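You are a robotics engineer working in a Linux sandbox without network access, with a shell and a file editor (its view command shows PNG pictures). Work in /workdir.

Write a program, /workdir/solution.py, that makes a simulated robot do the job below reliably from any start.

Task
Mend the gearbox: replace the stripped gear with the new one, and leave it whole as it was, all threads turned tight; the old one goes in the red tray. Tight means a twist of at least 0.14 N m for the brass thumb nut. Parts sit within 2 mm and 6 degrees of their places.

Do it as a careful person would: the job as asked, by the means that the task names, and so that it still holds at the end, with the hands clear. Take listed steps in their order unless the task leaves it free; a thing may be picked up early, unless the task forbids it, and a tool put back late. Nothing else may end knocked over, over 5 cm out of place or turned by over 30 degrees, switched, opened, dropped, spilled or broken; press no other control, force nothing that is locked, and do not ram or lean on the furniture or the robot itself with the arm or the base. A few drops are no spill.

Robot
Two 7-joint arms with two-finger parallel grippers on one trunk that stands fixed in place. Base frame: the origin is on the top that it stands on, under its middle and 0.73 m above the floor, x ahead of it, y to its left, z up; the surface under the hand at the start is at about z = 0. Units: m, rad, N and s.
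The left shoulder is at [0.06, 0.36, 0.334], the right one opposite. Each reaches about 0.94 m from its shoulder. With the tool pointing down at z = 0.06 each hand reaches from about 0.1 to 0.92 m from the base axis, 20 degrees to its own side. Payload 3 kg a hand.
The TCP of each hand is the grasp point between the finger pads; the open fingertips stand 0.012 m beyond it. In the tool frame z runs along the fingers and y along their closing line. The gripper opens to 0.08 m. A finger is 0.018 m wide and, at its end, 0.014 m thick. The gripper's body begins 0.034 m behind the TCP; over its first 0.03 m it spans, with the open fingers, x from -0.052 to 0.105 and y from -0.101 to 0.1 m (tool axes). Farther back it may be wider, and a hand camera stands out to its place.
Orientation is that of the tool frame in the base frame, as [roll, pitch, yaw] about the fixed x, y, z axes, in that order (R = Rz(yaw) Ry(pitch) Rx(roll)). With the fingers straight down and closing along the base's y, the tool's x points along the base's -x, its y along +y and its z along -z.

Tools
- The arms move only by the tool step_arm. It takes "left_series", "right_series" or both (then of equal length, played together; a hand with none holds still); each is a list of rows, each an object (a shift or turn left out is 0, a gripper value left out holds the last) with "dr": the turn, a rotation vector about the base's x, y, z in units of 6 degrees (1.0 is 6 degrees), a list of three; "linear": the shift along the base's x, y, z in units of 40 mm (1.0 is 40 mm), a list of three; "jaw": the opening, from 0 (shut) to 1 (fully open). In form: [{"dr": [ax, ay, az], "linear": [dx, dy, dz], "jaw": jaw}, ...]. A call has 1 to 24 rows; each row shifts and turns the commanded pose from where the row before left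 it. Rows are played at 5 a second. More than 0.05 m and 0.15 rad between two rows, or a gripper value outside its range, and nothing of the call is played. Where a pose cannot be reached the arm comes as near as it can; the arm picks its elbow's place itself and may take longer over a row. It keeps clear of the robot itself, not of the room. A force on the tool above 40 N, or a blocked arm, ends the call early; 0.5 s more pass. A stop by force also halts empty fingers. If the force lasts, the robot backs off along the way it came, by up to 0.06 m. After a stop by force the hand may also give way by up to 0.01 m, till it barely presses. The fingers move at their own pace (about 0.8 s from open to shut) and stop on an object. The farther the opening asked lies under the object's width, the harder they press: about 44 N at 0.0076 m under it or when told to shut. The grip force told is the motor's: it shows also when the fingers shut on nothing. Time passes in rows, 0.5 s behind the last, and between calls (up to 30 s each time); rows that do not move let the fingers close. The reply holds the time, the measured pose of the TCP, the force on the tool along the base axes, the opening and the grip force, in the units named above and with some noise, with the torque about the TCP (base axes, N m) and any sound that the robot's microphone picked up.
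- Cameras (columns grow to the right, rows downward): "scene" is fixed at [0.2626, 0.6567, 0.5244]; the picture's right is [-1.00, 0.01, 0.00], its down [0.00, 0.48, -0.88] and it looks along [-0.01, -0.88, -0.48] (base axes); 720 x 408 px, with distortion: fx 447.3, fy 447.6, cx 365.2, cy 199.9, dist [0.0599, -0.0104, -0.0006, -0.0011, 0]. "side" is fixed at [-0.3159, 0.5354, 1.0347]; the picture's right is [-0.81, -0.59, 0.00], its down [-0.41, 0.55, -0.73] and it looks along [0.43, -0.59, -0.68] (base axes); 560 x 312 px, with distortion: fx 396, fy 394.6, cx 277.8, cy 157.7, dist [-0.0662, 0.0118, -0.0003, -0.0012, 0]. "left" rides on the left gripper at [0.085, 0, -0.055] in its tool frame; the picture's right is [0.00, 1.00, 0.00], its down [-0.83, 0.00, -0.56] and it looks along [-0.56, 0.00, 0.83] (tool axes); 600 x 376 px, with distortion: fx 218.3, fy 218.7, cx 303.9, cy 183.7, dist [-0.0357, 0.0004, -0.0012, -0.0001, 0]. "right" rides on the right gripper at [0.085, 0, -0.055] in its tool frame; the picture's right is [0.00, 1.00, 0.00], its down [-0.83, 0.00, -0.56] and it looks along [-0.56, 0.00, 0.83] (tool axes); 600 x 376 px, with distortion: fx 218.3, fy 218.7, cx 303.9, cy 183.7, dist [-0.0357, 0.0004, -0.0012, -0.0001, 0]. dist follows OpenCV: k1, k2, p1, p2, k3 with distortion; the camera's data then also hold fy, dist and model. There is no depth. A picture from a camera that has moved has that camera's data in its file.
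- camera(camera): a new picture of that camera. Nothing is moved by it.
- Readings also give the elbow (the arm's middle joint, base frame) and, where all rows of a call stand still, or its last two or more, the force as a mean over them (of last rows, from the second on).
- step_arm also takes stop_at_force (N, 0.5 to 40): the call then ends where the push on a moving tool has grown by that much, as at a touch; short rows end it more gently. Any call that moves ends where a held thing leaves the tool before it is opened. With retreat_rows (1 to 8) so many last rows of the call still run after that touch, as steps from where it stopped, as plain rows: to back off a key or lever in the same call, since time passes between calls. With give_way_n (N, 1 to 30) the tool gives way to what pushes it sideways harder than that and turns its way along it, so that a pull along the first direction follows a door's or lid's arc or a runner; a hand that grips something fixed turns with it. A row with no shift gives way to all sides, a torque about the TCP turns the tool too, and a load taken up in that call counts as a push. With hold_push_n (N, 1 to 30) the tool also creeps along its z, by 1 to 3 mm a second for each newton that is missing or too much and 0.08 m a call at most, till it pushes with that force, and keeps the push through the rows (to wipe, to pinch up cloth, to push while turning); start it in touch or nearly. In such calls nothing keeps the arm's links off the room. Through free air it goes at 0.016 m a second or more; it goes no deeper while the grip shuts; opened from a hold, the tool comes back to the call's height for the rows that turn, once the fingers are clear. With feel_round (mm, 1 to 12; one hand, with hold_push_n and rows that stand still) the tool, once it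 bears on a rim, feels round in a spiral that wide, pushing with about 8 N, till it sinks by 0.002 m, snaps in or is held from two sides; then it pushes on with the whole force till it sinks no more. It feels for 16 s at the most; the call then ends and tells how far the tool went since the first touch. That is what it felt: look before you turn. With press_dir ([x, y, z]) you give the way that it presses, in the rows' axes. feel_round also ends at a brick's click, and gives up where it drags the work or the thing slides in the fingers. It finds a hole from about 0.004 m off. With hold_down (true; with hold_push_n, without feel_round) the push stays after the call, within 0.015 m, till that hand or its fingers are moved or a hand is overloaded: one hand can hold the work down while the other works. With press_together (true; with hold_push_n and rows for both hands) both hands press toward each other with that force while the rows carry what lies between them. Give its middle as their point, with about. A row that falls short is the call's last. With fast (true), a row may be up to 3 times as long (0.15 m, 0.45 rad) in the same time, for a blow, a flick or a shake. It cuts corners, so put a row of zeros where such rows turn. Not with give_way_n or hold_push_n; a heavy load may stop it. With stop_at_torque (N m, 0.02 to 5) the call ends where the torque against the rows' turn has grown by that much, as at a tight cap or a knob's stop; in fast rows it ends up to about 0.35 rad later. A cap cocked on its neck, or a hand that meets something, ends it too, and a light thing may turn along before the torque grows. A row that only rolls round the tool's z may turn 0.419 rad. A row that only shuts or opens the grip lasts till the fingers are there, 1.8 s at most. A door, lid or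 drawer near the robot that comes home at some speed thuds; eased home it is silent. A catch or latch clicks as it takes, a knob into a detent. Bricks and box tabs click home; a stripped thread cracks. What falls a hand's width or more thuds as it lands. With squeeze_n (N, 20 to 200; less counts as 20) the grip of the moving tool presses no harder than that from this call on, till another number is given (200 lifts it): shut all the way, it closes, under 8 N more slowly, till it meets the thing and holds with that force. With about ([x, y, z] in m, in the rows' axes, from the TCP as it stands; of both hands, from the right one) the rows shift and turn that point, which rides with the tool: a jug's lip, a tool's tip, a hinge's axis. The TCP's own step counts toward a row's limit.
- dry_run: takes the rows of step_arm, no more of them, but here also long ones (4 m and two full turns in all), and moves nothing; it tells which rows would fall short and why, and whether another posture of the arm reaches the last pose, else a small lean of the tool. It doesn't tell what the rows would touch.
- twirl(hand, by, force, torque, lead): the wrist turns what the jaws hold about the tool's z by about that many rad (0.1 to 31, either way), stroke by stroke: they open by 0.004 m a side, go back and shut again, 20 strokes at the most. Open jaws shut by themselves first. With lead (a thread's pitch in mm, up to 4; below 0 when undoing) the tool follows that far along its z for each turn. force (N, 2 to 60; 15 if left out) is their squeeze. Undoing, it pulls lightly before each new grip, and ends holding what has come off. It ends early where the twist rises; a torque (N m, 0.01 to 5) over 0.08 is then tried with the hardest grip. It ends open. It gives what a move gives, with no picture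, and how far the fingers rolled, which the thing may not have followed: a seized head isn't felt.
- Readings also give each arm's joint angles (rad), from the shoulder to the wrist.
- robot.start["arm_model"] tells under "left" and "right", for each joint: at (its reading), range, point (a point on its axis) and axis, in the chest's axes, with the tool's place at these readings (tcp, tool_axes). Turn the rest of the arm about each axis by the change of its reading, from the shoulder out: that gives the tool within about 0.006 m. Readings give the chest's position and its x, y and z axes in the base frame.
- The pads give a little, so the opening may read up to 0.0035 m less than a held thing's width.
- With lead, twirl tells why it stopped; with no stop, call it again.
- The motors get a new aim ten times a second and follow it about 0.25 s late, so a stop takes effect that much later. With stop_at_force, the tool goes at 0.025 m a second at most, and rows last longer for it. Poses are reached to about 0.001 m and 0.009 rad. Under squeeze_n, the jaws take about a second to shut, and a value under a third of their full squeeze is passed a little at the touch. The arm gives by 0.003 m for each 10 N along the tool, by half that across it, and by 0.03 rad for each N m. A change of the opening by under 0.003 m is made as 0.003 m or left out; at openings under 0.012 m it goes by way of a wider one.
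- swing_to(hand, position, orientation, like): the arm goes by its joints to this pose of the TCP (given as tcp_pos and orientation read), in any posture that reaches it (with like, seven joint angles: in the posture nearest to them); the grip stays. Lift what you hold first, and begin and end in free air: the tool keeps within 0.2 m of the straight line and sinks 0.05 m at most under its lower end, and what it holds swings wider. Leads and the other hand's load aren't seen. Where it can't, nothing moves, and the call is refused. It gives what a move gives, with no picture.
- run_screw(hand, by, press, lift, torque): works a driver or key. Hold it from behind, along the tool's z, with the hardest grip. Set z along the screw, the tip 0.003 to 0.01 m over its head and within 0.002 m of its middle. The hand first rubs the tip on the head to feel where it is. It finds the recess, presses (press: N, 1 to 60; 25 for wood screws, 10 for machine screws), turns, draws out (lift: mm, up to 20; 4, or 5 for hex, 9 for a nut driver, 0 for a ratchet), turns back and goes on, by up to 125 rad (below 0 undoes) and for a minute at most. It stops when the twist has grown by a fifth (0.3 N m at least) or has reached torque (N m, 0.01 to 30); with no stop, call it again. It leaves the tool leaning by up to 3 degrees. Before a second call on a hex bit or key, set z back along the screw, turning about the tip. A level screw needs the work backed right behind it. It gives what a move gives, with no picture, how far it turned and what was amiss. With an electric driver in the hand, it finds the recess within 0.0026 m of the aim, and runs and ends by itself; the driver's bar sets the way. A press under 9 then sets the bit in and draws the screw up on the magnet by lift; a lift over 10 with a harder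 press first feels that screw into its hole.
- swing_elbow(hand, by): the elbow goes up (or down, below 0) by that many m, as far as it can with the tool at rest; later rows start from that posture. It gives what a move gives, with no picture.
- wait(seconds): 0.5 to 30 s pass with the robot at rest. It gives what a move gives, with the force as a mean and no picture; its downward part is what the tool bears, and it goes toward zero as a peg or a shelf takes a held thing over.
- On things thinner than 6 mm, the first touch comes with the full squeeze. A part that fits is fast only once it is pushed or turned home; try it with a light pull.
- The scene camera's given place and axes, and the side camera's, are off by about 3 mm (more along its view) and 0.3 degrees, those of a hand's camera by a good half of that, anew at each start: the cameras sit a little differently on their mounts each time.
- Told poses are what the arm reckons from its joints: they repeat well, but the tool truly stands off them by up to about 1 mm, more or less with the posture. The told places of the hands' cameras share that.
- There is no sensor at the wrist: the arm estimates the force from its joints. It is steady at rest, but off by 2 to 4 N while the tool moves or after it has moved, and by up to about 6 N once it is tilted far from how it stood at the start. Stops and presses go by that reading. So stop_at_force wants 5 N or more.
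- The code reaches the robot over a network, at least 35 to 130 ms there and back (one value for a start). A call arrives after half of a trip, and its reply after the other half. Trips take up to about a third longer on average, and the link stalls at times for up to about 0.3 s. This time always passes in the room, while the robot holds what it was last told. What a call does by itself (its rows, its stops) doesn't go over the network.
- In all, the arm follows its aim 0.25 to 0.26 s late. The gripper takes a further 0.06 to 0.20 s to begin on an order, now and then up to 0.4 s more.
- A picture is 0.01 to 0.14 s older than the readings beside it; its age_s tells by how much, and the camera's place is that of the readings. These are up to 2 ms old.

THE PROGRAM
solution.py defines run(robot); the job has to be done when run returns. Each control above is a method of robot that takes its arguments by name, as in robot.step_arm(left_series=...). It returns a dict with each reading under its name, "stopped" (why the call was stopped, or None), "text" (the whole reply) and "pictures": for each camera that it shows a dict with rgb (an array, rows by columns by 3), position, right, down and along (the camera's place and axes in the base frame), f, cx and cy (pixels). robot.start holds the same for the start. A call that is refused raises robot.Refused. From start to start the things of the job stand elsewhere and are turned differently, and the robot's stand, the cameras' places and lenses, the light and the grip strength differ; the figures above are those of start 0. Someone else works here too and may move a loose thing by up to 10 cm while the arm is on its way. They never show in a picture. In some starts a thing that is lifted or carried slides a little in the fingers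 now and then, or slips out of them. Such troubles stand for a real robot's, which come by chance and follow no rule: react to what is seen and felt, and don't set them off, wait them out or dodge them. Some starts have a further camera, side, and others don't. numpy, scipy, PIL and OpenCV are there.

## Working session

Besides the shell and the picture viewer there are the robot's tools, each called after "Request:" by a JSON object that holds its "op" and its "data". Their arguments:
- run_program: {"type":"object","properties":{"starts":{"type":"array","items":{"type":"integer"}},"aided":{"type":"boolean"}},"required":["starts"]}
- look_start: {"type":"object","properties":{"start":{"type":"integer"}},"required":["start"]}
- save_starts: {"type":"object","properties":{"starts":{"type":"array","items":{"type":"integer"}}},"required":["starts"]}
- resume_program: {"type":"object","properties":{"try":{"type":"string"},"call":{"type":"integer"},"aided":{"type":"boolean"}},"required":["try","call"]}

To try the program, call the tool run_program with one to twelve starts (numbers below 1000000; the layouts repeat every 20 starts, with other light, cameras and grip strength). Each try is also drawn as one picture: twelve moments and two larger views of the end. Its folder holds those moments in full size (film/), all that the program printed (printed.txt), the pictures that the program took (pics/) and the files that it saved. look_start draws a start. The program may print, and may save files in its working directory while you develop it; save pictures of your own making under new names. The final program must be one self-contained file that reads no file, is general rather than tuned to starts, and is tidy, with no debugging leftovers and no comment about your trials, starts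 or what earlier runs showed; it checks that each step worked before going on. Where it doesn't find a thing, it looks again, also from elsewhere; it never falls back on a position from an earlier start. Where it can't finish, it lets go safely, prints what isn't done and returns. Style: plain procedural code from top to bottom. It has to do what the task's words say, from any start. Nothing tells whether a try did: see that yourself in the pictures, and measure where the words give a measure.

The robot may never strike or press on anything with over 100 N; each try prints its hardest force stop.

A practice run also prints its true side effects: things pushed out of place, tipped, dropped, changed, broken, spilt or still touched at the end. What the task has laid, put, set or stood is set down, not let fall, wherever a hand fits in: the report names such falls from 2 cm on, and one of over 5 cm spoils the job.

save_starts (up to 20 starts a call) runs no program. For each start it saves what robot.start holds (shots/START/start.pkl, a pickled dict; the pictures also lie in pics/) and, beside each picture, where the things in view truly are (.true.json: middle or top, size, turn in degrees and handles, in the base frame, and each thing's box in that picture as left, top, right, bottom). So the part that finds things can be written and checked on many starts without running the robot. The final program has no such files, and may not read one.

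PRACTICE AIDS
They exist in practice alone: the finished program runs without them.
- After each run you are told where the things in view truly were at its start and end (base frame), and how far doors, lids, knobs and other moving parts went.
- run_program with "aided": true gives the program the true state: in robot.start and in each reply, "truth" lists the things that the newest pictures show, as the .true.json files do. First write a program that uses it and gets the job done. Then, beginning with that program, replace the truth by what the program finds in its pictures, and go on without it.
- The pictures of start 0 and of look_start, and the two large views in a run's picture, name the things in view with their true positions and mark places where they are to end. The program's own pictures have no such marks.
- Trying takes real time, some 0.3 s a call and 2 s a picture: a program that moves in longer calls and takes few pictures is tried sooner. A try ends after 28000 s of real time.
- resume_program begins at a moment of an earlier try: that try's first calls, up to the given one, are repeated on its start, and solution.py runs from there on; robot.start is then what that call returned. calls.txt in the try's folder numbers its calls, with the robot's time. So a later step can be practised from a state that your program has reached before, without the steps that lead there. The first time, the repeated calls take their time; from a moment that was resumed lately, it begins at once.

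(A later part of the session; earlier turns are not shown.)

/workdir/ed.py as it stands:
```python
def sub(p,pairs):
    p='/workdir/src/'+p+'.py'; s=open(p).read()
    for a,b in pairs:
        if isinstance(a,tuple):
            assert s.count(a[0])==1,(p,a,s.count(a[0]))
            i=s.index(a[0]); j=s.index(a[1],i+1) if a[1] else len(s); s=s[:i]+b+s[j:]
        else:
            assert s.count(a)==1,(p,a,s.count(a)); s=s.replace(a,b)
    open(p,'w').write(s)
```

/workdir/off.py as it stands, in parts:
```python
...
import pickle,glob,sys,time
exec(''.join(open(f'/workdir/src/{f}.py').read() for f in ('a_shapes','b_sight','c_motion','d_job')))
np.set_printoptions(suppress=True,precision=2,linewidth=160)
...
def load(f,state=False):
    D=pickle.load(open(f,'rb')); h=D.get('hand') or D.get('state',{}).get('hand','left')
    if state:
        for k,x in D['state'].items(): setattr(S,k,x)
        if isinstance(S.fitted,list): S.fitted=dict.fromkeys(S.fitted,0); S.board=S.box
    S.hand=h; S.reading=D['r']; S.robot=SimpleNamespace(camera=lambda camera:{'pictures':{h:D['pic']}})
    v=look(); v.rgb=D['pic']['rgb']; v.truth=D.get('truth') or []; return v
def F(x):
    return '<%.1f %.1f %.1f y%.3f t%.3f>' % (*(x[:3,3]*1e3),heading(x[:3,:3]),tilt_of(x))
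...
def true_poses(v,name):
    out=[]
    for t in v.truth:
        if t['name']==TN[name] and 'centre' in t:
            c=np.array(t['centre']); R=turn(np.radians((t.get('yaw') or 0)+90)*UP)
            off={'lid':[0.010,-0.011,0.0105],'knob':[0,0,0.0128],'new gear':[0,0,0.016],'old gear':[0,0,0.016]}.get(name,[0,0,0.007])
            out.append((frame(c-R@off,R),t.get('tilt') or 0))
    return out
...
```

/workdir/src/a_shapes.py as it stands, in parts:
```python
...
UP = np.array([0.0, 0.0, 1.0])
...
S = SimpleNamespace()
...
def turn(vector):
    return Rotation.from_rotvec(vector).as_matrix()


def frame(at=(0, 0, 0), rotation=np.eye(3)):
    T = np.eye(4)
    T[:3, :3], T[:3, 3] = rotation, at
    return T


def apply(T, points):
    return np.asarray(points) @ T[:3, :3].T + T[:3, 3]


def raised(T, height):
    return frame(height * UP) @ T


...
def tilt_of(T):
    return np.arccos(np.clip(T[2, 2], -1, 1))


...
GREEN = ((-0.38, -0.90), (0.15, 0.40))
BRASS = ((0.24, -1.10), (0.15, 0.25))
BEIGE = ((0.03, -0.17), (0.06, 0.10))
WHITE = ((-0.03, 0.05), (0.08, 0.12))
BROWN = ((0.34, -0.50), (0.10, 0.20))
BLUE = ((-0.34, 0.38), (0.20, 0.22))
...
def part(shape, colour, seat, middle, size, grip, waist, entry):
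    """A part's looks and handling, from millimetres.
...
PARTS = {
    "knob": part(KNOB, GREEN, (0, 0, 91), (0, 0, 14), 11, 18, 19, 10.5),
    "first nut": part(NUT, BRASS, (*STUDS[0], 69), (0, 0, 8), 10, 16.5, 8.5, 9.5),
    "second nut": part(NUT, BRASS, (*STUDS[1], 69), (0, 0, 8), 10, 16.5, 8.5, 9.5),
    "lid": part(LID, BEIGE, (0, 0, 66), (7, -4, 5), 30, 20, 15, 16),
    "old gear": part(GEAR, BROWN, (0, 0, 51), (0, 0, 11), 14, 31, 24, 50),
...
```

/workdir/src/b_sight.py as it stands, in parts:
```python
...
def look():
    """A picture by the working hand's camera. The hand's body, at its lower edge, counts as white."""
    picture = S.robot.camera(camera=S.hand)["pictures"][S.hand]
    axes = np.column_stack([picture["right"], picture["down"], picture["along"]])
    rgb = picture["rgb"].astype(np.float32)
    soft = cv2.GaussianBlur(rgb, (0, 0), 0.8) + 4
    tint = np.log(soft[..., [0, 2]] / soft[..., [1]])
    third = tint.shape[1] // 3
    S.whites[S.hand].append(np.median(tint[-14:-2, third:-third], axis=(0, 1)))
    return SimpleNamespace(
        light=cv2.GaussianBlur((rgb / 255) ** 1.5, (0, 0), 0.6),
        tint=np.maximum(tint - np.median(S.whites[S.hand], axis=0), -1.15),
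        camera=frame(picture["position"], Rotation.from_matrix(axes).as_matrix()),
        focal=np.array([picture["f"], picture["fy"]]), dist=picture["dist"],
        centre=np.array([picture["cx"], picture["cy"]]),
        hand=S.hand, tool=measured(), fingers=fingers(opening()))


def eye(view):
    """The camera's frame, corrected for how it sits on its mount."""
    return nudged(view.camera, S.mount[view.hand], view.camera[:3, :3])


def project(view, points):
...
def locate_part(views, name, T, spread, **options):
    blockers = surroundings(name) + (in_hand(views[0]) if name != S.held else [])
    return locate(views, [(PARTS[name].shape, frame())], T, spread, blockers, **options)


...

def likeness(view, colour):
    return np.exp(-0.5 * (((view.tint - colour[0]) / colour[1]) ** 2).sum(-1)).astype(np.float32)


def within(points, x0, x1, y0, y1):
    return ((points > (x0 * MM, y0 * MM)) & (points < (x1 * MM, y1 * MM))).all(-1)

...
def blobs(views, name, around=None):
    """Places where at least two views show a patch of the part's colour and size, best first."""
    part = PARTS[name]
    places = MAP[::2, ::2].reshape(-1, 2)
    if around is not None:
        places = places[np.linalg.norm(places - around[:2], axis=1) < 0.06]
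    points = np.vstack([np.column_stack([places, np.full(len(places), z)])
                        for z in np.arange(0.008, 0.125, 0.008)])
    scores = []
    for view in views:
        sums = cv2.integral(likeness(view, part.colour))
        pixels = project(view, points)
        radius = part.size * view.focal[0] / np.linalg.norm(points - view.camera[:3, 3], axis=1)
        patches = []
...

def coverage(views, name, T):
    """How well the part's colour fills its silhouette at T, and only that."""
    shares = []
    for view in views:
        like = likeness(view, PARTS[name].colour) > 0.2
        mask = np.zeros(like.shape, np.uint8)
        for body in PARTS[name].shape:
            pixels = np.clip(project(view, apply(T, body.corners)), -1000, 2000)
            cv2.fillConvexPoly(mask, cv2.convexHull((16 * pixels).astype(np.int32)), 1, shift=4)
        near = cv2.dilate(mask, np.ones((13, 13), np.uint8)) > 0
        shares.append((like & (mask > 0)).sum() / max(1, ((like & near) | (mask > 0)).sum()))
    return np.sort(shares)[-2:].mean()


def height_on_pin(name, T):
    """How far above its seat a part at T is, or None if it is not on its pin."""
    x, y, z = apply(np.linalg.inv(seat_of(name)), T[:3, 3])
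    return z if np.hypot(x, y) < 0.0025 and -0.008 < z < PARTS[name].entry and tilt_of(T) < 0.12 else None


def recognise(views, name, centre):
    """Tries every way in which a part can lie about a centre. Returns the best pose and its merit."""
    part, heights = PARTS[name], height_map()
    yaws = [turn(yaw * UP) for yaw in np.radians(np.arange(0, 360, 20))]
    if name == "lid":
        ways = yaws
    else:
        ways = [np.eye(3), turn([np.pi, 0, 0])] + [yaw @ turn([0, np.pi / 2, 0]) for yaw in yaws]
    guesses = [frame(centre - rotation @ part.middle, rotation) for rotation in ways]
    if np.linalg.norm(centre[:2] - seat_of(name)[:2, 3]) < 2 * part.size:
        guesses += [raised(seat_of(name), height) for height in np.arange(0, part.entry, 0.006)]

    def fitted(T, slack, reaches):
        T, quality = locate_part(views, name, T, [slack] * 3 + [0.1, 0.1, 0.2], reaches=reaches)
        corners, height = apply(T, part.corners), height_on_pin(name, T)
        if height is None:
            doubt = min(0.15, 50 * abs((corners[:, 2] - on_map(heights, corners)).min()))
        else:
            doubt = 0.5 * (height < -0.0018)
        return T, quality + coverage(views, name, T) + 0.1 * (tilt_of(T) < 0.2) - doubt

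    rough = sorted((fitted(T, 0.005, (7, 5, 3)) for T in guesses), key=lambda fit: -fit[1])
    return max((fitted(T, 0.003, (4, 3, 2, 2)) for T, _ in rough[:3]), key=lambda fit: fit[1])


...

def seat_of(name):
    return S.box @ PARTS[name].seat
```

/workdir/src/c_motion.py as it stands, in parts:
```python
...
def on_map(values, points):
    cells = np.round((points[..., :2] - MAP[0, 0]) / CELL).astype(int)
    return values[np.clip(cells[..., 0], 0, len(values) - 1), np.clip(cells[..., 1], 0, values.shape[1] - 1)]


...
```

```bash
cd /workdir && python3 - <<'E'
exec(open('/workdir/ed.py').read())
sub('a_shapes',[('BEIGE = ((0.03, -0.17), (0.06, 0.10))','BEIGE = ((-0.02, -0.13), (0.07, 0.16))'),
('WHITE = ((-0.03, 0.05), (0.08, 0.12))','WHITE = ((-0.04, 0.06), (0.09, 0.13))'),
('BRASS = ((0.24, -1.10), (0.15, 0.25))','BRASS = ((0.24, -1.05), (0.15, 0.32))'),
('BROWN = ((0.34, -0.50), (0.10, 0.20))','BROWN = ((0.57, -0.33), (0.14, 0.16))')])
sub('b_sight',[(('def coverage','def height_on_pin'),'''def silhouette(view, name, T):
    """The pixels that a part at T covers, and those in a band round it."""
    mask = np.zeros(view.tint.shape[:2], np.uint8)
    for body in PARTS[name].shape:
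        pixels = np.clip(project(view, apply(T, body.corners)), -1000, 2000)
        cv2.fillConvexPoly(mask, cv2.convexHull((16 * pixels).astype(np.int32)), 1, shift=4)
    return mask, cv2.dilate(mask, np.ones((13, 13), np.uint8)) - mask


def coverage(views, name, T):
    """How well the part's colour fills its silhouette at T, and only that."""
    shares = []
    for view in views:
        like, (mask, band) = likeness(view, PARTS[name].colour), silhouette(view, name, T)
        if mask.any() and band.any():
            inside, outside = like[mask > 0], like[band > 0]
            low = np.median(outside)
            inside, outside = (np.clip((each - low) / max(np.median(inside) - low, 0.4), 0, 1)
                               for each in (inside, outside))
            shares.append(inside.sum() / (len(inside) + outside.sum()))
    return sum(shares) / len(views)


def align(views, name, T):
    """Shifts T to where the part's silhouette best stands out in its colour. Returns it and a score."""
    shifts = np.mgrid[-8:9, -8:9, -8:9].reshape(3, -1).T * 0.002
    middle, score = apply(T, PARTS[name].middle), np.zeros(len(shifts))
    for view in views:
        mask, band = silhouette(view, name, T)
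        if mask.any() and band.any():
            x, y, width, height = cv2.boundingRect(mask + band)
            kernel = (mask / mask.sum() - band / band.sum())[y:y + height, x:x + width]
            response = cv2.filter2D(likeness(view, PARTS[name].colour), -1, kernel, anchor=(0, 0))
            pixels = project(view, middle + shifts) - project(view, middle) + (x, y)
            score += cv2.remap(response, pixels[None].astype(np.float32), None, cv2.INTER_LINEAR)[0]
    return frame(shifts[score.argmax()]) @ T, score.max()


def best_first(fits):
    return sorted(fits, key=lambda fit: -fit[1])


'''),
(('    yaws = [turn(yaw * UP) for yaw in np.radians(np.arange(0, 360, 20))]','def seat_of'),'''    yaws = [turn(yaw * UP) for yaw in np.radians(np.arange(0, 360, 12))]
    if name == "lid":
        sure, maybe = [], yaws
    else:
        sure, maybe = [np.eye(3), turn([np.pi, 0, 0])], [yaw @ turn([0, np.pi / 2, 0]) for yaw in yaws]
    sure, maybe = ([align(views, name, frame(centre - rotation @ part.middle, rotation)) for rotation in ways]
                   for ways in (sure, maybe))
    guesses = [T for T, _ in sure + best_first(maybe)[:5]]
    if np.linalg.norm(centre[:2] - seat_of(name)[:2, 3]) < 2 * part.size:
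        guesses += [raised(seat_of(name), height) for height in np.arange(0, part.entry, 0.004)]
    fits = []
    for T in guesses:
        T, quality = locate_part(views, name, T, [0.003] * 3 + [0.06, 0.06, 0.1], reaches=(5, 4, 3, 3, 2, 2))
        corners, height = apply(T, part.corners), height_on_pin(name, T)
        if height is None:
            doubt = min(0.15, 50 * abs((corners[:, 2] - on_map(heights, corners)).min()))
        else:
            doubt = 0.5 * (height < -0.0018)
        fits.append((T, quality + coverage(views, name, T) + 0.1 * (tilt_of(T) < 0.2) - doubt))
    return best_first(fits)[0]


def sightings(views, name, around=None):
    """The poses in which the views may show a part, and their merits, best first."""
    return best_first(recognise(views, name, centre) for centre in blobs(views, name, around))


'''),
('''def likeness(view, colour):
    return np.exp(-0.5 * (((view.tint - colour[0]) / colour[1]) ** 2).sum(-1)).astype(np.float32)
''','''def likeness(view, colour):
    if colour not in view.likeness:
        distance = (((view.tint - colour[0]) / colour[1]) ** 2).sum(-1)
        view.likeness[colour] = np.exp(-0.5 * distance).astype(np.float32)
    return view.likeness[colour]
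'''),
("        tint=np.maximum(tint - np.median(S.whites[S.hand], axis=0), -1.15),","        tint=np.maximum(tint - np.median(S.whites[S.hand], axis=0), -1.15), likeness={},"),
('axis=1) < 0.06]','axis=1) < 0.11]'),
])
E
cat > /tmp/t.py <<'E'
exec(open('/workdir/off.py').read())
def test(run,ids,name,close):
    V=[load(f'runs/{run}/v{i:03d}.pkl',state=True) for i in ids]
    S.loose.pop(name,None); S.fitted.pop(name,None)
    if 'nut' in name: 
        pass
    P=[T for v in V for T,_ in true_poses(v,name)]
    t=time.time(); R=sightings(V,name,V[0].tool[:3,3] if close else None)
    print(run,ids,name,'%.1fs'%(time.time()-t),'|',' '.join('%s%.2f'%(('* '+F(T)+' ') if any(np.linalg.norm(T[:3,3]-Q[:3,3])<0.005 for Q in P) else '',m) for T,m in R), '' if P else 'NOTRUTH')
for a in (('017_start0',(7,8),'new gear',1),('017_start6',(7,8),'new gear',1),('017_start13',(7,8),'new gear',1),('017_start13',(40,41),'lid',1),('017_start13',(98,99),'lid',1),('017_start0',(9,10),'new gear',1)): test(*a)
for name in PARTS: test('017_start13',(42,43),name,0)
for r in ('0','6','13'):
    for name in ('new gear','knob','lid','first nut'): test('017_start'+r,(1,2),name,0) if 0 else None
for name in ('lid','knob','first nut','second nut'): test('017_start6',(3,4),name,1)
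test('016_start13',(19,20),'lid',0); test('016_start0',(11,12),'first nut',0)
E
python3 /tmp/t.py
```

```text
017_start0 (7, 8) new gear 2.8s | * <238.6 -315.3 9.2 y-0.005 t0.034> 1.59 0.75 0.50 
017_start6 (7, 8) new gear 3.7s | * <296.6 -207.7 9.3 y0.005 t0.024> 1.70 0.90 0.79 0.44 
017_start13 (7, 8) new gear 4.6s | * <233.2 -176.3 9.2 y-0.009 t0.027> 1.68 0.89 0.68 0.65 0.42 
017_start13 (40, 41) lid 2.7s | * <232.4 -273.6 8.8 y-1.541 t0.004> 1.78 0.93 0.56 
017_start13 (98, 99) lid 2.0s | 1.26 0.74 
017_start0 (9, 10) new gear 0.0s |  
017_start13 (42, 43) knob 4.5s | 1.61 0.82 0.81 0.65 0.56 
017_start13 (42, 43) first nut 4.6s | 1.59 * <293.7 -307.6 5.3 y0.002 t0.019> 1.51 * <337.8 -259.9 10.9 y-0.008 t0.021> 1.32 0.97 0.79 
017_start13 (42, 43) second nut 4.6s | * <293.4 -307.0 7.0 y0.001 t0.007> 1.53 * <293.4 -307.0 7.0 y0.001 t0.007> 1.53 * <338.4 -263.0 4.4 y0.000 t0.026> 1.45 1.07 0.93 
017_start13 (42, 43) lid 5.4s | * <231.9 -275.5 4.9 y-1.536 t0.005> 1.71 1.03 0.96 0.82 0.70 
017_start13 (42, 43) old gear 3.9s | 1.51 1.39 1.04 0.67 
017_start13 (42, 43) new gear 4.8s | 0.77 0.68 0.66 0.63 0.54 Traceback (most recent call last):
  File "/tmp/t.py", line 14, in <module>
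    for name in ('lid','knob','first nut','second nut'): test('017_start6',(3,4),name,1)
                                                         ~~~~^^^^^^^^^^^^^^^^^^^^^^^^^^^
  File "/tmp/t.py", line 8, in test
    t=time.time(); R=sightings(V,name,V[0].tool[:3,3] if close else None)
                     ~~~~~~~~~^^^^^^^^^^^^^^^^^^^^^^^^^^^^^^^^^^^^^^^^^^^
  File "<string>", line 538, in sightings
  File "<string>", line 452, in blobs
TypeError: '<' not supported between instances of 'float' and 'NoneType'
```

```bash
cd /workdir && wc -l src/*.py && cat src/a_shapes.py src/b_sight.py
```

```text
  202 src/a_shapes.py
  342 src/b_sight.py
  240 src/c_motion.py
  633 src/d_job.py
   86 src/z_debug.py
 1503 total
"""Mends the gearbox: knob, nuts and lid come off, the gears are swapped, and all goes back on.

Things are found by colour and then measured by fitting their outlines to the edges in the pictures
of the hand cameras. Places are 4x4 frames in metres; the sizes of shapes are given in millimetres.
"""
from types import SimpleNamespace

import cv2
import numpy as np
from scipy.ndimage import distance_transform_edt, uniform_filter1d
from scipy.spatial.transform import Rotation

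MM = 0.001
UP = np.array([0.0, 0.0, 1.0])
DOWN = np.diag([-1.0, 1.0, -1.0])

# What the program knows as it goes along; filled in by run().
S = SimpleNamespace()


class Setback(Exception):
    """A step did not work out."""


# ---------------------------------------------------------------- frames

def turn(vector):
    return Rotation.from_rotvec(vector).as_matrix()


def frame(at=(0, 0, 0), rotation=np.eye(3)):
    T = np.eye(4)
    T[:3, :3], T[:3, 3] = rotation, at
    return T


def apply(T, points):
    return np.asarray(points) @ T[:3, :3].T + T[:3, 3]


def raised(T, height):
    return frame(height * UP) @ T


def nudged(T, step, axes=np.eye(3)):
    """T shifted by step[:3] and turned about its own origin by step[3:], along the given axes."""
    return frame(T[:3, 3] + axes @ step[:3], turn(axes @ step[3:]) @ T[:3, :3])


def unit(v):
    return v / np.maximum(np.linalg.norm(v, axis=-1, keepdims=True), 1e-12)


def wrap(angle):
    return (angle + np.pi) % (2 * np.pi) - np.pi


def heading(rotation):
    """The part of a rotation that is about the vertical."""
    _, _, z, w = Rotation.from_matrix(rotation).as_quat()
    return wrap(2 * np.arctan2(z, w))


def tilt_of(T):
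    return np.arccos(np.clip(T[2, 2], -1, 1))


def tool_at(at, yaw, lean=0.0):
    """A tool pose with the fingers down; a lean above 0 lifts the camera's side."""
    return frame(at, turn(yaw * UP) @ turn([0, lean, 0]) @ DOWN)


# ---------------------------------------------------------------- shapes

def ring(radius, sides=32, at=(0, 0)):
    angles = np.arange(sides) * 2 * np.pi / sides
    return np.column_stack([np.cos(angles), np.sin(angles)]) * radius + at


def oblong(x0, x1, y0, y1, radius=0):
    if not radius:
        return np.array([[x1, y1], [x0, y1], [x0, y0], [x1, y0]], float)
    centres = oblong(x0 + radius, x1 - radius, y0 + radius, y1 - radius)
    return np.array([centre + radius * np.array([np.cos(a), np.sin(a)])
                     for k, centre in enumerate(centres)
                     for a in (k + np.linspace(0, 1, 5)) * np.pi / 2])


def lug(centre, degrees, length):
    angles = np.linspace(-np.pi / 2, np.pi / 2, 11)
    points = np.vstack([8 * np.column_stack([np.cos(angles), np.sin(angles)]),
                        [[-length, 8], [-length, -8]]])
    return points @ turn(np.radians(degrees) * UP)[:2, :2].T + centre


def solid(low, z0, z1, high=None, rims=("sharp", "sharp"), sides=True):
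    """A convex prism with points along its edges.

    A "sharp" rim shows wherever it faces the camera, a "round" one only as a silhouette, and None
    not at all. An edge point holds its place, its direction, the normals of its two faces, a place
    just outside the solid, and whether it is sharp.
    """
    A = np.column_stack([low, np.full(len(low), z0)]) * MM
    B = np.column_stack([low if high is None else high, np.full(len(low), z1)]) * MM
    A2, B2 = np.roll(A, -1, 0), np.roll(B, -1, 0)
    normals = unit(np.cross(A2 - A, B - A))
    edges = []
    for k, normal in enumerate(normals):
        for a, b, other, style, inward in ((A[k], A2[k], -UP, rims[0], UP),
                                           (B[k], B2[k], UP, rims[1], -UP),
                                           (A[k], B[k], normals[k - 1], sides and "sharp", 0 * UP)):
            count = max(1, round(np.linalg.norm(b - a) / 0.002)) if style else 0
            for share in np.arange(count) + 0.5:
                p = a + share / count * (b - a)
                edges.append([*p, *unit(b - a), *normal, *other,
                              *(p + 0.0003 * normal + 0.0002 * inward),
                              style == "sharp" and normal @ other < 0.8])
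    return SimpleNamespace(normals=np.vstack([normals, UP, -UP]), corners=np.vstack([A, B]),
                           offsets=np.r_[(normals * A).sum(1), z1 * MM, -z0 * MM],
                           edges=np.array(edges).reshape(-1, 16))


def bulk(low, z0, z1, high=None):
    """A solid that only hides things and stands in the way."""
    return solid(low, z0, z1, high, rims=(None, None), sides=False)


def hole(radius, z, at=(0, 0), facing=1):
    """The rim of a hole in a level face."""
    A = np.column_stack([ring(radius, 12, at), np.full(12, z)]) * MM
    B = np.roll(A, -1, 0)
    middle, face = (A + B) / 2, np.tile(facing * UP, (12, 1))
    edges = np.column_stack([middle, unit(B - A), face, face, middle + 0.0002 * face, np.ones(12)])
    return SimpleNamespace(normals=UP[None], corners=A, offsets=np.array([-1.0]), edges=edges)


def fingers(opening):
    half = opening / MM / 2
    shape = []
    for side in (1, -1):
        tip, low, high = (oblong(-x, x, *sorted((side * (half + a), side * (half + b))))
                          for x, a, b in ((10, -0.5, 16), (12, 8, 42), (10.5, 1, 18)))
        shape += [bulk(tip, -9, 13), bulk(low, -40, -5, high)]
    return shape


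# The gearbox's frame lies under its spindle, level with the table, with y toward the motor.
BOARD = 0.009
PLANK = bulk(oblong(-86, 106, -336, 326), 0, 9)
STUDS = ((56, 12), (-36, -40))
CASE = oblong(-20, 36, -36, 26, 5)
LUGS = [lug(STUDS[0], 0, 22), lug(STUDS[1], 201.8, 21.5)]
STAND = ([solid(oblong(-55, 70, -60, 140), 9, 15.7), solid(CASE, 43, 66)]
         + [solid(outline, 58.3, 66) for outline in LUGS]
         + [solid(ring(2.6, 12), 86, 99.4, rims=(None, "round"))]
         + [solid(ring(3, 12, at), 69, 78, rims=(None, "round")) for at in STUDS]
         + [bulk(oblong(-14, 46, 38, 56), 20, 88), bulk(oblong(-30, 62, 56, 140), 20, 100),
            bulk(oblong(4, 28, 60, 140), 100, 112), bulk(oblong(-40, 72, 140, 150), 9, 112),
            bulk(oblong(10, 22, 150, 190), 50, 65)])
LID = ([solid(outline, 0, 3) for outline in [CASE] + LUGS]
       + [solid(ring(12), 3, 21, rims=(None, "sharp")), hole(2.95, 21)]
       + [hole(3.4, 3, at) for at in STUDS])
NUT = [solid(ring(10.7), 2.5, 14), solid(ring(6, 24), 0, 2.4, rims=("sharp", None)),
       hole(3, 14), hole(3, 0, facing=-1)]
KNOB = [solid(ring(7.5), 0, 19, rims=("sharp", None)),
        solid(ring(10.5), 20, 24, rims=("round", "round"))]
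GEAR = [solid(ring(13.9), 0, 11), solid(ring(6.95, 24), 11, 32, rims=(None, "sharp")),
        hole(2.65, 32), hole(2.65, 0, facing=-1)]

# Colours: the logarithms of red over green and of blue over green, and the spread of each.
GREEN = ((-0.38, -0.90), (0.15, 0.40))
BRASS = ((0.24, -1.05), (0.15, 0.32))
BEIGE = ((-0.02, -0.13), (0.07, 0.16))
WHITE = ((-0.04, 0.06), (0.09, 0.13))
BROWN = ((0.57, -0.33), (0.14, 0.16))
BLUE = ((-0.34, 0.38), (0.20, 0.22))
RED = ((1.00, -0.02), (0.35, 0.40))


def part(shape, colour, seat, middle, size, grip, waist, entry):
    """A part's looks and handling, from millimetres.

    seat: its place on the gearbox; middle, size: the centre and radius of its bulk; grip: the height
    of the TCP over its base in a square grip; waist: the height at which to take it at a slant;
    entry: how far above its seat it meets its pin.
    """
    return SimpleNamespace(shape=shape, colour=colour, seat=frame(np.array(seat) * MM),
                           middle=np.array(middle) * MM, size=size * MM, grip=grip * MM,
                           waist=waist * MM, entry=entry * MM,
                           corners=np.vstack([s.corners for s in shape]))


PARTS = {
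    "knob": part(KNOB, GREEN, (0, 0, 91), (0, 0, 14), 11, 18, 19, 10.5),
    "first nut": part(NUT, BRASS, (*STUDS[0], 69), (0, 0, 8), 10, 16.5, 8.5, 9.5),
    "second nut": part(NUT, BRASS, (*STUDS[1], 69), (0, 0, 8), 10, 16.5, 8.5, 9.5),
    "lid": part(LID, BEIGE, (0, 0, 66), (7, -4, 5), 30, 20, 15, 16),
    "old gear": part(GEAR, BROWN, (0, 0, 51), (0, 0, 11), 14, 31, 24, 50),
    "new gear": part(GEAR, WHITE, (0, 0, 51), (0, 0, 11), 14, 31, 24, 50),
}


# ---------------------------------------------------------------- pictures

def look():
    """A picture by the working hand's camera. The hand's body, at its lower edge, counts as white."""
    picture = S.robot.camera(camera=S.hand)["pictures"][S.hand]
    axes = np.column_stack([picture["right"], picture["down"], picture["along"]])
    rgb = picture["rgb"].astype(np.float32)
    soft = cv2.GaussianBlur(rgb, (0, 0), 0.8) + 4
    tint = np.log(soft[..., [0, 2]] / soft[..., [1]])
    third = tint.shape[1] // 3
    S.whites[S.hand].append(np.median(tint[-14:-2, third:-third], axis=(0, 1)))
    return SimpleNamespace(
        light=cv2.GaussianBlur((rgb / 255) ** 1.5, (0, 0), 0.6),
        tint=np.maximum(tint - np.median(S.whites[S.hand], axis=0), -1.15), likeness={},
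        camera=frame(picture["position"], Rotation.from_matrix(axes).as_matrix()),
        focal=np.array([picture["f"], picture["fy"]]), dist=picture["dist"],
        centre=np.array([picture["cx"], picture["cy"]]),
        hand=S.hand, tool=measured(), fingers=fingers(opening()))


def eye(view):
    """The camera's frame, corrected for how it sits on its mount."""
    return nudged(view.camera, S.mount[view.hand], view.camera[:3, :3])


def project(view, points):
    q = apply(np.linalg.inv(eye(view)), points)
    depth = np.maximum(q[..., 2], 1e-3)
    x, y = q[..., 0] / depth, q[..., 1] / depth
    k1, k2, p1, p2, k3 = view.dist
    r2 = np.minimum(x * x + y * y, 4.0)
    scale = 1 + r2 * (k1 + r2 * (k2 + r2 * k3))
    return np.stack([x * scale + 2 * p1 * x * y + p2 * (r2 + 2 * x * x),
                     y * scale + 2 * p2 * x * y + p1 * (r2 + 2 * y * y)], -1) * view.focal + view.centre


def in_picture(view, pixels):
    """Whether pixels lie in the picture and above the strip that shows the hand's own body."""
    height, width = view.tint.shape[:2]
    return ((pixels > 5) & (pixels < (width - 6, 0.87 * height))).all(-1)


def hides(body, T, points, origin):
    """Which points a solid at T hides from the origin."""
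    inverse = np.linalg.inv(T)
    a = apply(inverse, points) @ body.normals.T - body.offsets
    b = body.normals @ apply(inverse, origin) - body.offsets
    share = a / np.where(a == b, 1, a - b)
    enter = np.where((a > 0) & (b <= 0), share, 0).max(1)
    leave = np.where((a <= 0) & (b > 0), share, 1).min(1)
    return ~((a > 0) & (b > 0)).any(1) & (enter < leave)


# ---------------------------------------------------------------- fitting outlines

def outline(view, pieces, blockers):
    """The points of the pieces' edges that show in a view, and their normals in the picture.

    A piece is a pair of a shape and its frame. Blockers are pieces that only hide.
    """
    origin = eye(view)[:3, 3]
    bodies = [(body, T) for shape, T in pieces for body in shape]
    found = []
    for owner, (body, T) in enumerate(bodies):
        sight = apply(np.linalg.inv(T), origin) - body.edges[:, :3]
        first, second = ((sight * body.edges[:, k:k + 3]).sum(1) > 0 for k in (6, 9))
        edges = body.edges[(first != second) | (first & (body.edges[:, 15] > 0))]
        found.append(np.column_stack([apply(T, edges[:, :3]), edges[:, 3:6] @ T[:3, :3].T,
                                      apply(T, edges[:, 12:15]), np.full(len(edges), owner)]))
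    found = np.vstack(found)
    found = found[in_picture(view, project(view, found[:, :3]))]
    bodies += [(body, T) for shape, T in [*blockers, (view.fingers, view.tool)] for body in shape]
    for owner, (body, T) in enumerate(bodies):
        found = found[~hides(body, T, found[:, 6:9], origin) | (found[:, 9] == owner)]
    points = found[:, :3]
    along = unit(project(view, points + 1e-4 * found[:, 3:6]) - project(view, points))
    return points, np.column_stack([-along[:, 1], along[:, 0]])


def contrast(change):
    red, green, blue = np.moveaxis(change, -1, 0)
    return np.sqrt(change.mean(-1) ** 2 + 4 * (red - green) ** 2 + 2.25 * (blue - green) ** 2) / 1.5


def nearest_edges(view, pixels, normals, reach):
    """For each pixel, how far along its normal the likeliest edge lies, and how clear that is."""
    steps = np.arange(-reach - 3, reach + 3.01, 0.5)
    profile = 0
    for aside in (-1, 0, 1):
        starts = pixels + aside * normals[:, ::-1] * (1, -1)
        at = (starts[:, None] + steps[:, None] * normals[:, None]).astype(np.float32)
        profile = profile + cv2.remap(view.light, at[..., 0], at[..., 1], cv2.INTER_CUBIC,
                                      borderMode=cv2.BORDER_REPLICATE) / 3
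    level = uniform_filter1d(profile, 15, axis=1, mode="nearest")[:, 1:-1] + 0.01
    change, steps, each = profile[:, 2:] - profile[:, :-2], steps[1:-1], np.arange(len(pixels))
    size = contrast(change / level)
    inner = size[:, 4:-4]
    peak = (inner >= size[:, 3:-5]) & (inner > size[:, 5:-3])
    k = np.argmax(peak * np.sqrt(inner) * np.exp(-0.85 * (steps[4:-4] / reach) ** 2), 1) + 4
    found = peak[each, k - 4]
    size = contrast(change / level[each, k][:, None])
    k += np.argmax([size[each, k + j] for j in range(-2, 3)], 0) - 2
    before, top, after = size[each, k - 1], size[each, k], size[each, k + 1]
    fine = np.clip(0.25 * (before - after) / np.minimum(before - 2 * top + after, -1e-9), -0.5, 0.5)
    return found * (steps[k] + fine), found * np.clip((top - 0.02) / 0.08, 0, 1)


def locate(views, pieces, T, spread, blockers=(), axes=np.eye(3), reaches=(6, 4, 3, 2, 2),
           calibrate=False):
    """Fits pieces that ride on the frame T to the edges in the views.

    spread tells how far T may be off, in shift and turn along the axes. With calibrate the camera's
    seat on the hand is fitted too. Returns the better T and the share of the outline that was found.
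    """
    hand = views[0].hand
    spread = np.maximum([*spread, *([0.002] * 3 + [0.004] * 3 if calibrate else [])], 1e-7)
    x = np.zeros(len(spread))

    def place(x):
        if calibrate:
            S.mount[hand] = x[6:]
        return nudged(T, x[:6], axes)

    def misses(x):
        now = place(x)
        return np.concatenate([(project(view, apply(now, points)) * normals).sum(1) - target
                               for view, points, normals, target in seen])

    for reach in reaches:
        now, seen, trust = place(x), [], []
        for view in views:
            points, normals = outline(view, [(shape, now @ at) for shape, at in pieces], blockers)
            if len(points):
                pixels = project(view, points)
                offsets, clarity = nearest_edges(view, pixels, normals, reach)
                seen.append((view, apply(np.linalg.inv(now), points), normals,
                             (pixels * normals).sum(1) + offsets))
                trust += list(clarity)
        if len(trust) < 12:
            return T, 0.0
        miss, step = misses(x), 0 * x
        slopes = np.column_stack([(misses(x + 1e-6 * e) - miss) / 1e-6 for e in np.eye(len(x))])
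        for power in (1, 1, 2, 2, 2, 2):
            weighted = slopes.T * (trust / (1 + (4 * (miss + slopes @ step) / reach) ** 2) ** power)
            step = np.linalg.solve(weighted @ slopes + np.diag(spread ** -2),
                                   -weighted @ miss - x / spread ** 2)
        x = x + step
    return place(x), np.mean(trust * (np.abs(miss + slopes @ step) < 0.8))


def gearbox(but=None):
    """The pieces of the gearbox as it now stands, in its own frame."""
    return [(STAND, frame())] + [(PARTS[name].shape, raised(PARTS[name].seat, height))
                                 for name, height in S.fitted.items() if name != but]


def surroundings(but=None):
    """The pieces of all that is known to stand about."""
    return ([(shape, S.box @ at) for shape, at in gearbox(but)]
            + [(PARTS[name].shape, T) for name, T in S.loose.items() if name != but])


def in_hand(view):
    return [(PARTS[S.held].shape, view.tool @ S.grip)] if S.held else []


def locate_part(views, name, T, spread, **options):
    blockers = surroundings(name) + (in_hand(views[0]) if name != S.held else [])
    return locate(views, [(PARTS[name].shape, frame())], T, spread, blockers, **options)


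# ---------------------------------------------------------------- finding by colour

# A map of the table as seen from above.
CELL = 0.002
MAP = np.stack(np.meshgrid(np.arange(0.0, 0.66, CELL), np.arange(-0.7, 0.7, CELL), indexing="ij"), -1)


def likeness(view, colour):
    if colour not in view.likeness:
        distance = (((view.tint - colour[0]) / colour[1]) ** 2).sum(-1)
        view.likeness[colour] = np.exp(-0.5 * distance).astype(np.float32)
    return view.likeness[colour]


def within(points, x0, x1, y0, y1):
    return ((points > (x0 * MM, y0 * MM)) & (points < (x1 * MM, y1 * MM))).all(-1)


def plate_pattern(points):
    """Where the stand's plate shows, and where it must not."""
    plate = within(points, -55, 70, -60, 140)
    covered = within(points, -22, 38, -38, 140) | within(points, -30, 62, 45, 140)
    return plate & ~covered, covered | (within(points, -70, 85, -75, 130) & ~plate)


def tray_pattern(points):
    tray = within(points, -60, 60, -50, 50)
    return tray, within(points, -80, 80, -70, 70) & ~tray


def find_pattern(views, colour, height, pattern):
    """The likeliest places of a level pattern of one colour: (score, frame), best first."""
    points = np.dstack([MAP, np.full(MAP.shape[:2], height)])
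    total, count = 0, 0
    for view in views:
        pixels = project(view, points).astype(np.float32)
        shown = in_picture(view, pixels)
        total = total + shown * cv2.remap(likeness(view, colour), pixels, None, cv2.INTER_LINEAR)
        count = count + shown
    plan = (total / np.maximum(count, 1)).astype(np.float32)
    grid = (np.moveaxis(np.mgrid[-85:86, -85:86], 0, -1)) * CELL
    rotations = [turn(yaw * UP) for yaw in np.radians(np.arange(0, 360, 6))]
    scores = []
    for rotation in rotations:
        inside, outside = pattern(grid @ rotation[:2, :2])
        kernel = (inside / inside.sum() - outside / outside.sum()).astype(np.float32)
        scores.append(cv2.filter2D(plan, -1, kernel, borderType=cv2.BORDER_CONSTANT))
    score, which, places = np.max(scores, 0), np.argmax(scores, 0), []
    for _ in range(12):
        best = np.unravel_index(score.argmax(), score.shape)
        places.append((score[best], frame([*MAP[best], 0], rotations[which[best]])))
        score[np.linalg.norm(MAP - MAP[best], axis=-1) < 0.035] = 0
    return places


def blobs(views, name, around=None):
    """Places where at least two views show a patch of the part's colour and size, best first."""
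    part = PARTS[name]
    places = MAP[::2, ::2].reshape(-1, 2)
    if around is not None:
        places = places[np.linalg.norm(places - around[:2], axis=1) < 0.11]
    points = np.vstack([np.column_stack([places, np.full(len(places), z)])
                        for z in np.arange(0.008, 0.125, 0.008)])
    scores = []
    for view in views:
        sums = cv2.integral(likeness(view, part.colour))
        pixels = project(view, points)
        radius = part.size * view.focal[0] / np.linalg.norm(points - view.camera[:3, 3], axis=1)
        patches = []
        for share in (0.7, 1.4, 2.2):
            (x0, y0), (x1, y1) = (np.clip(np.round(pixels + 0.5 + side * share * radius[:, None]), 0,
                                          view.tint.shape[1::-1]).astype(int).T for side in (-1, 1))
            patches.append((sums[y1, x1] + sums[y0, x0] - sums[y0, x1] - sums[y1, x0],
                            (x1 - x0) * (y1 - y0)))
        (core, core_area), (near, near_area), (wide, wide_area) = patches
        score = core / np.maximum(core_area, 1) - 1.5 * (wide - near) / np.maximum(wide_area - near_area, 1)
        scores.append(score * in_picture(view, pixels))
    score = np.sort(scores, 0)[-2:].mean(0) + np.sort(scores, 0)[-2]
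    score *= np.where(points[:, 0] < S.back, 1, 0.5) * np.where(points[:, 2] < 0.036, 1, 0.7)
    for other, T in [*S.loose.items(), *((other, seat_of(other)) for other in S.fitted)]:
        if other != name and PARTS[other].colour == part.colour:
            score[np.linalg.norm(points - apply(T, part.middle), axis=1) < 0.016] = 0
    found = []
    while len(found) < 5 and score.max() > 0.3:
        found.append(points[score.argmax()])
        score[np.linalg.norm(points[:, :2] - found[-1][:2], axis=1) < 2 * part.size] = 0
    return found


def silhouette(view, name, T):
    """The pixels that a part at T covers, and those in a band round it."""
    mask = np.zeros(view.tint.shape[:2], np.uint8)
    for body in PARTS[name].shape:
        pixels = np.clip(project(view, apply(T, body.corners)), -1000, 2000)
        cv2.fillConvexPoly(mask, cv2.convexHull((16 * pixels).astype(np.int32)), 1, shift=4)
    return mask, cv2.dilate(mask, np.ones((13, 13), np.uint8)) - mask


def coverage(views, name, T):
    """How well the part's colour fills its silhouette at T, and only that."""
    shares = []
    for view in views:
        like, (mask, band) = likeness(view, PARTS[name].colour), silhouette(view, name, T)
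        if mask.any() and band.any():
            inside, outside = like[mask > 0], like[band > 0]
            low = np.median(outside)
            inside, outside = (np.clip((each - low) / max(np.median(inside) - low, 0.4), 0, 1)
                               for each in (inside, outside))
            shares.append(inside.sum() / (len(inside) + outside.sum()))
    return sum(shares) / len(views)


def align(views, name, T):
    """Shifts T to where the part's silhouette best stands out in its colour. Returns it and a score."""
    shifts = np.mgrid[-8:9, -8:9, -8:9].reshape(3, -1).T * 0.002
    middle, score = apply(T, PARTS[name].middle), np.zeros(len(shifts))
    for view in views:
        mask, band = silhouette(view, name, T)
        if mask.any() and band.any():
            x, y, width, height = cv2.boundingRect(mask + band)
            kernel = (mask / mask.sum() - band / band.sum())[y:y + height, x:x + width]
            response = cv2.filter2D(likeness(view, PARTS[name].colour), -1, kernel, anchor=(0, 0))
            pixels = project(view, middle + shifts) - project(view, middle) + (x, y)
            score += cv2.remap(response, pixels[None].astype(np.float32), None, cv2.INTER_LINEAR)[0]
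    return frame(shifts[score.argmax()]) @ T, score.max()


def best_first(fits):
    return sorted(fits, key=lambda fit: -fit[1])


def height_on_pin(name, T):
    """How far above its seat a part at T is, or None if it is not on its pin."""
    x, y, z = apply(np.linalg.inv(seat_of(name)), T[:3, 3])
    return z if np.hypot(x, y) < 0.0025 and -0.008 < z < PARTS[name].entry and tilt_of(T) < 0.12 else None


def recognise(views, name, centre):
    """Tries every way in which a part can lie about a centre. Returns the best pose and its merit."""
    part, heights = PARTS[name], height_map()
    yaws = [turn(yaw * UP) for yaw in np.radians(np.arange(0, 360, 12))]
    if name == "lid":
        sure, maybe = [], yaws
    else:
        sure, maybe = [np.eye(3), turn([np.pi, 0, 0])], [yaw @ turn([0, np.pi / 2, 0]) for yaw in yaws]
    sure, maybe = ([align(views, name, frame(centre - rotation @ part.middle, rotation)) for rotation in ways]
                   for ways in (sure, maybe))
    guesses = [T for T, _ in sure + best_first(maybe)[:5]]
    if np.linalg.norm(centre[:2] - seat_of(name)[:2, 3]) < 2 * part.size:
        guesses += [raised(seat_of(name), height) for height in np.arange(0, part.entry, 0.004)]
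    fits = []
    for T in guesses:
        T, quality = locate_part(views, name, T, [0.003] * 3 + [0.06, 0.06, 0.1], reaches=(5, 4, 3, 3, 2, 2))
        corners, height = apply(T, part.corners), height_on_pin(name, T)
        if height is None:
            doubt = min(0.15, 50 * abs((corners[:, 2] - on_map(heights, corners)).min()))
        else:
            doubt = 0.5 * (height < -0.0018)
        fits.append((T, quality + coverage(views, name, T) + 0.1 * (tilt_of(T) < 0.2) - doubt))
    return best_first(fits)[0]


def sightings(views, name, around=None):
    """The poses in which the views may show a part, and their merits, best first."""
    return best_first(recognise(views, name, centre) for centre in blobs(views, name, around))


def seat_of(name):
    return S.box @ PARTS[name].seat
```

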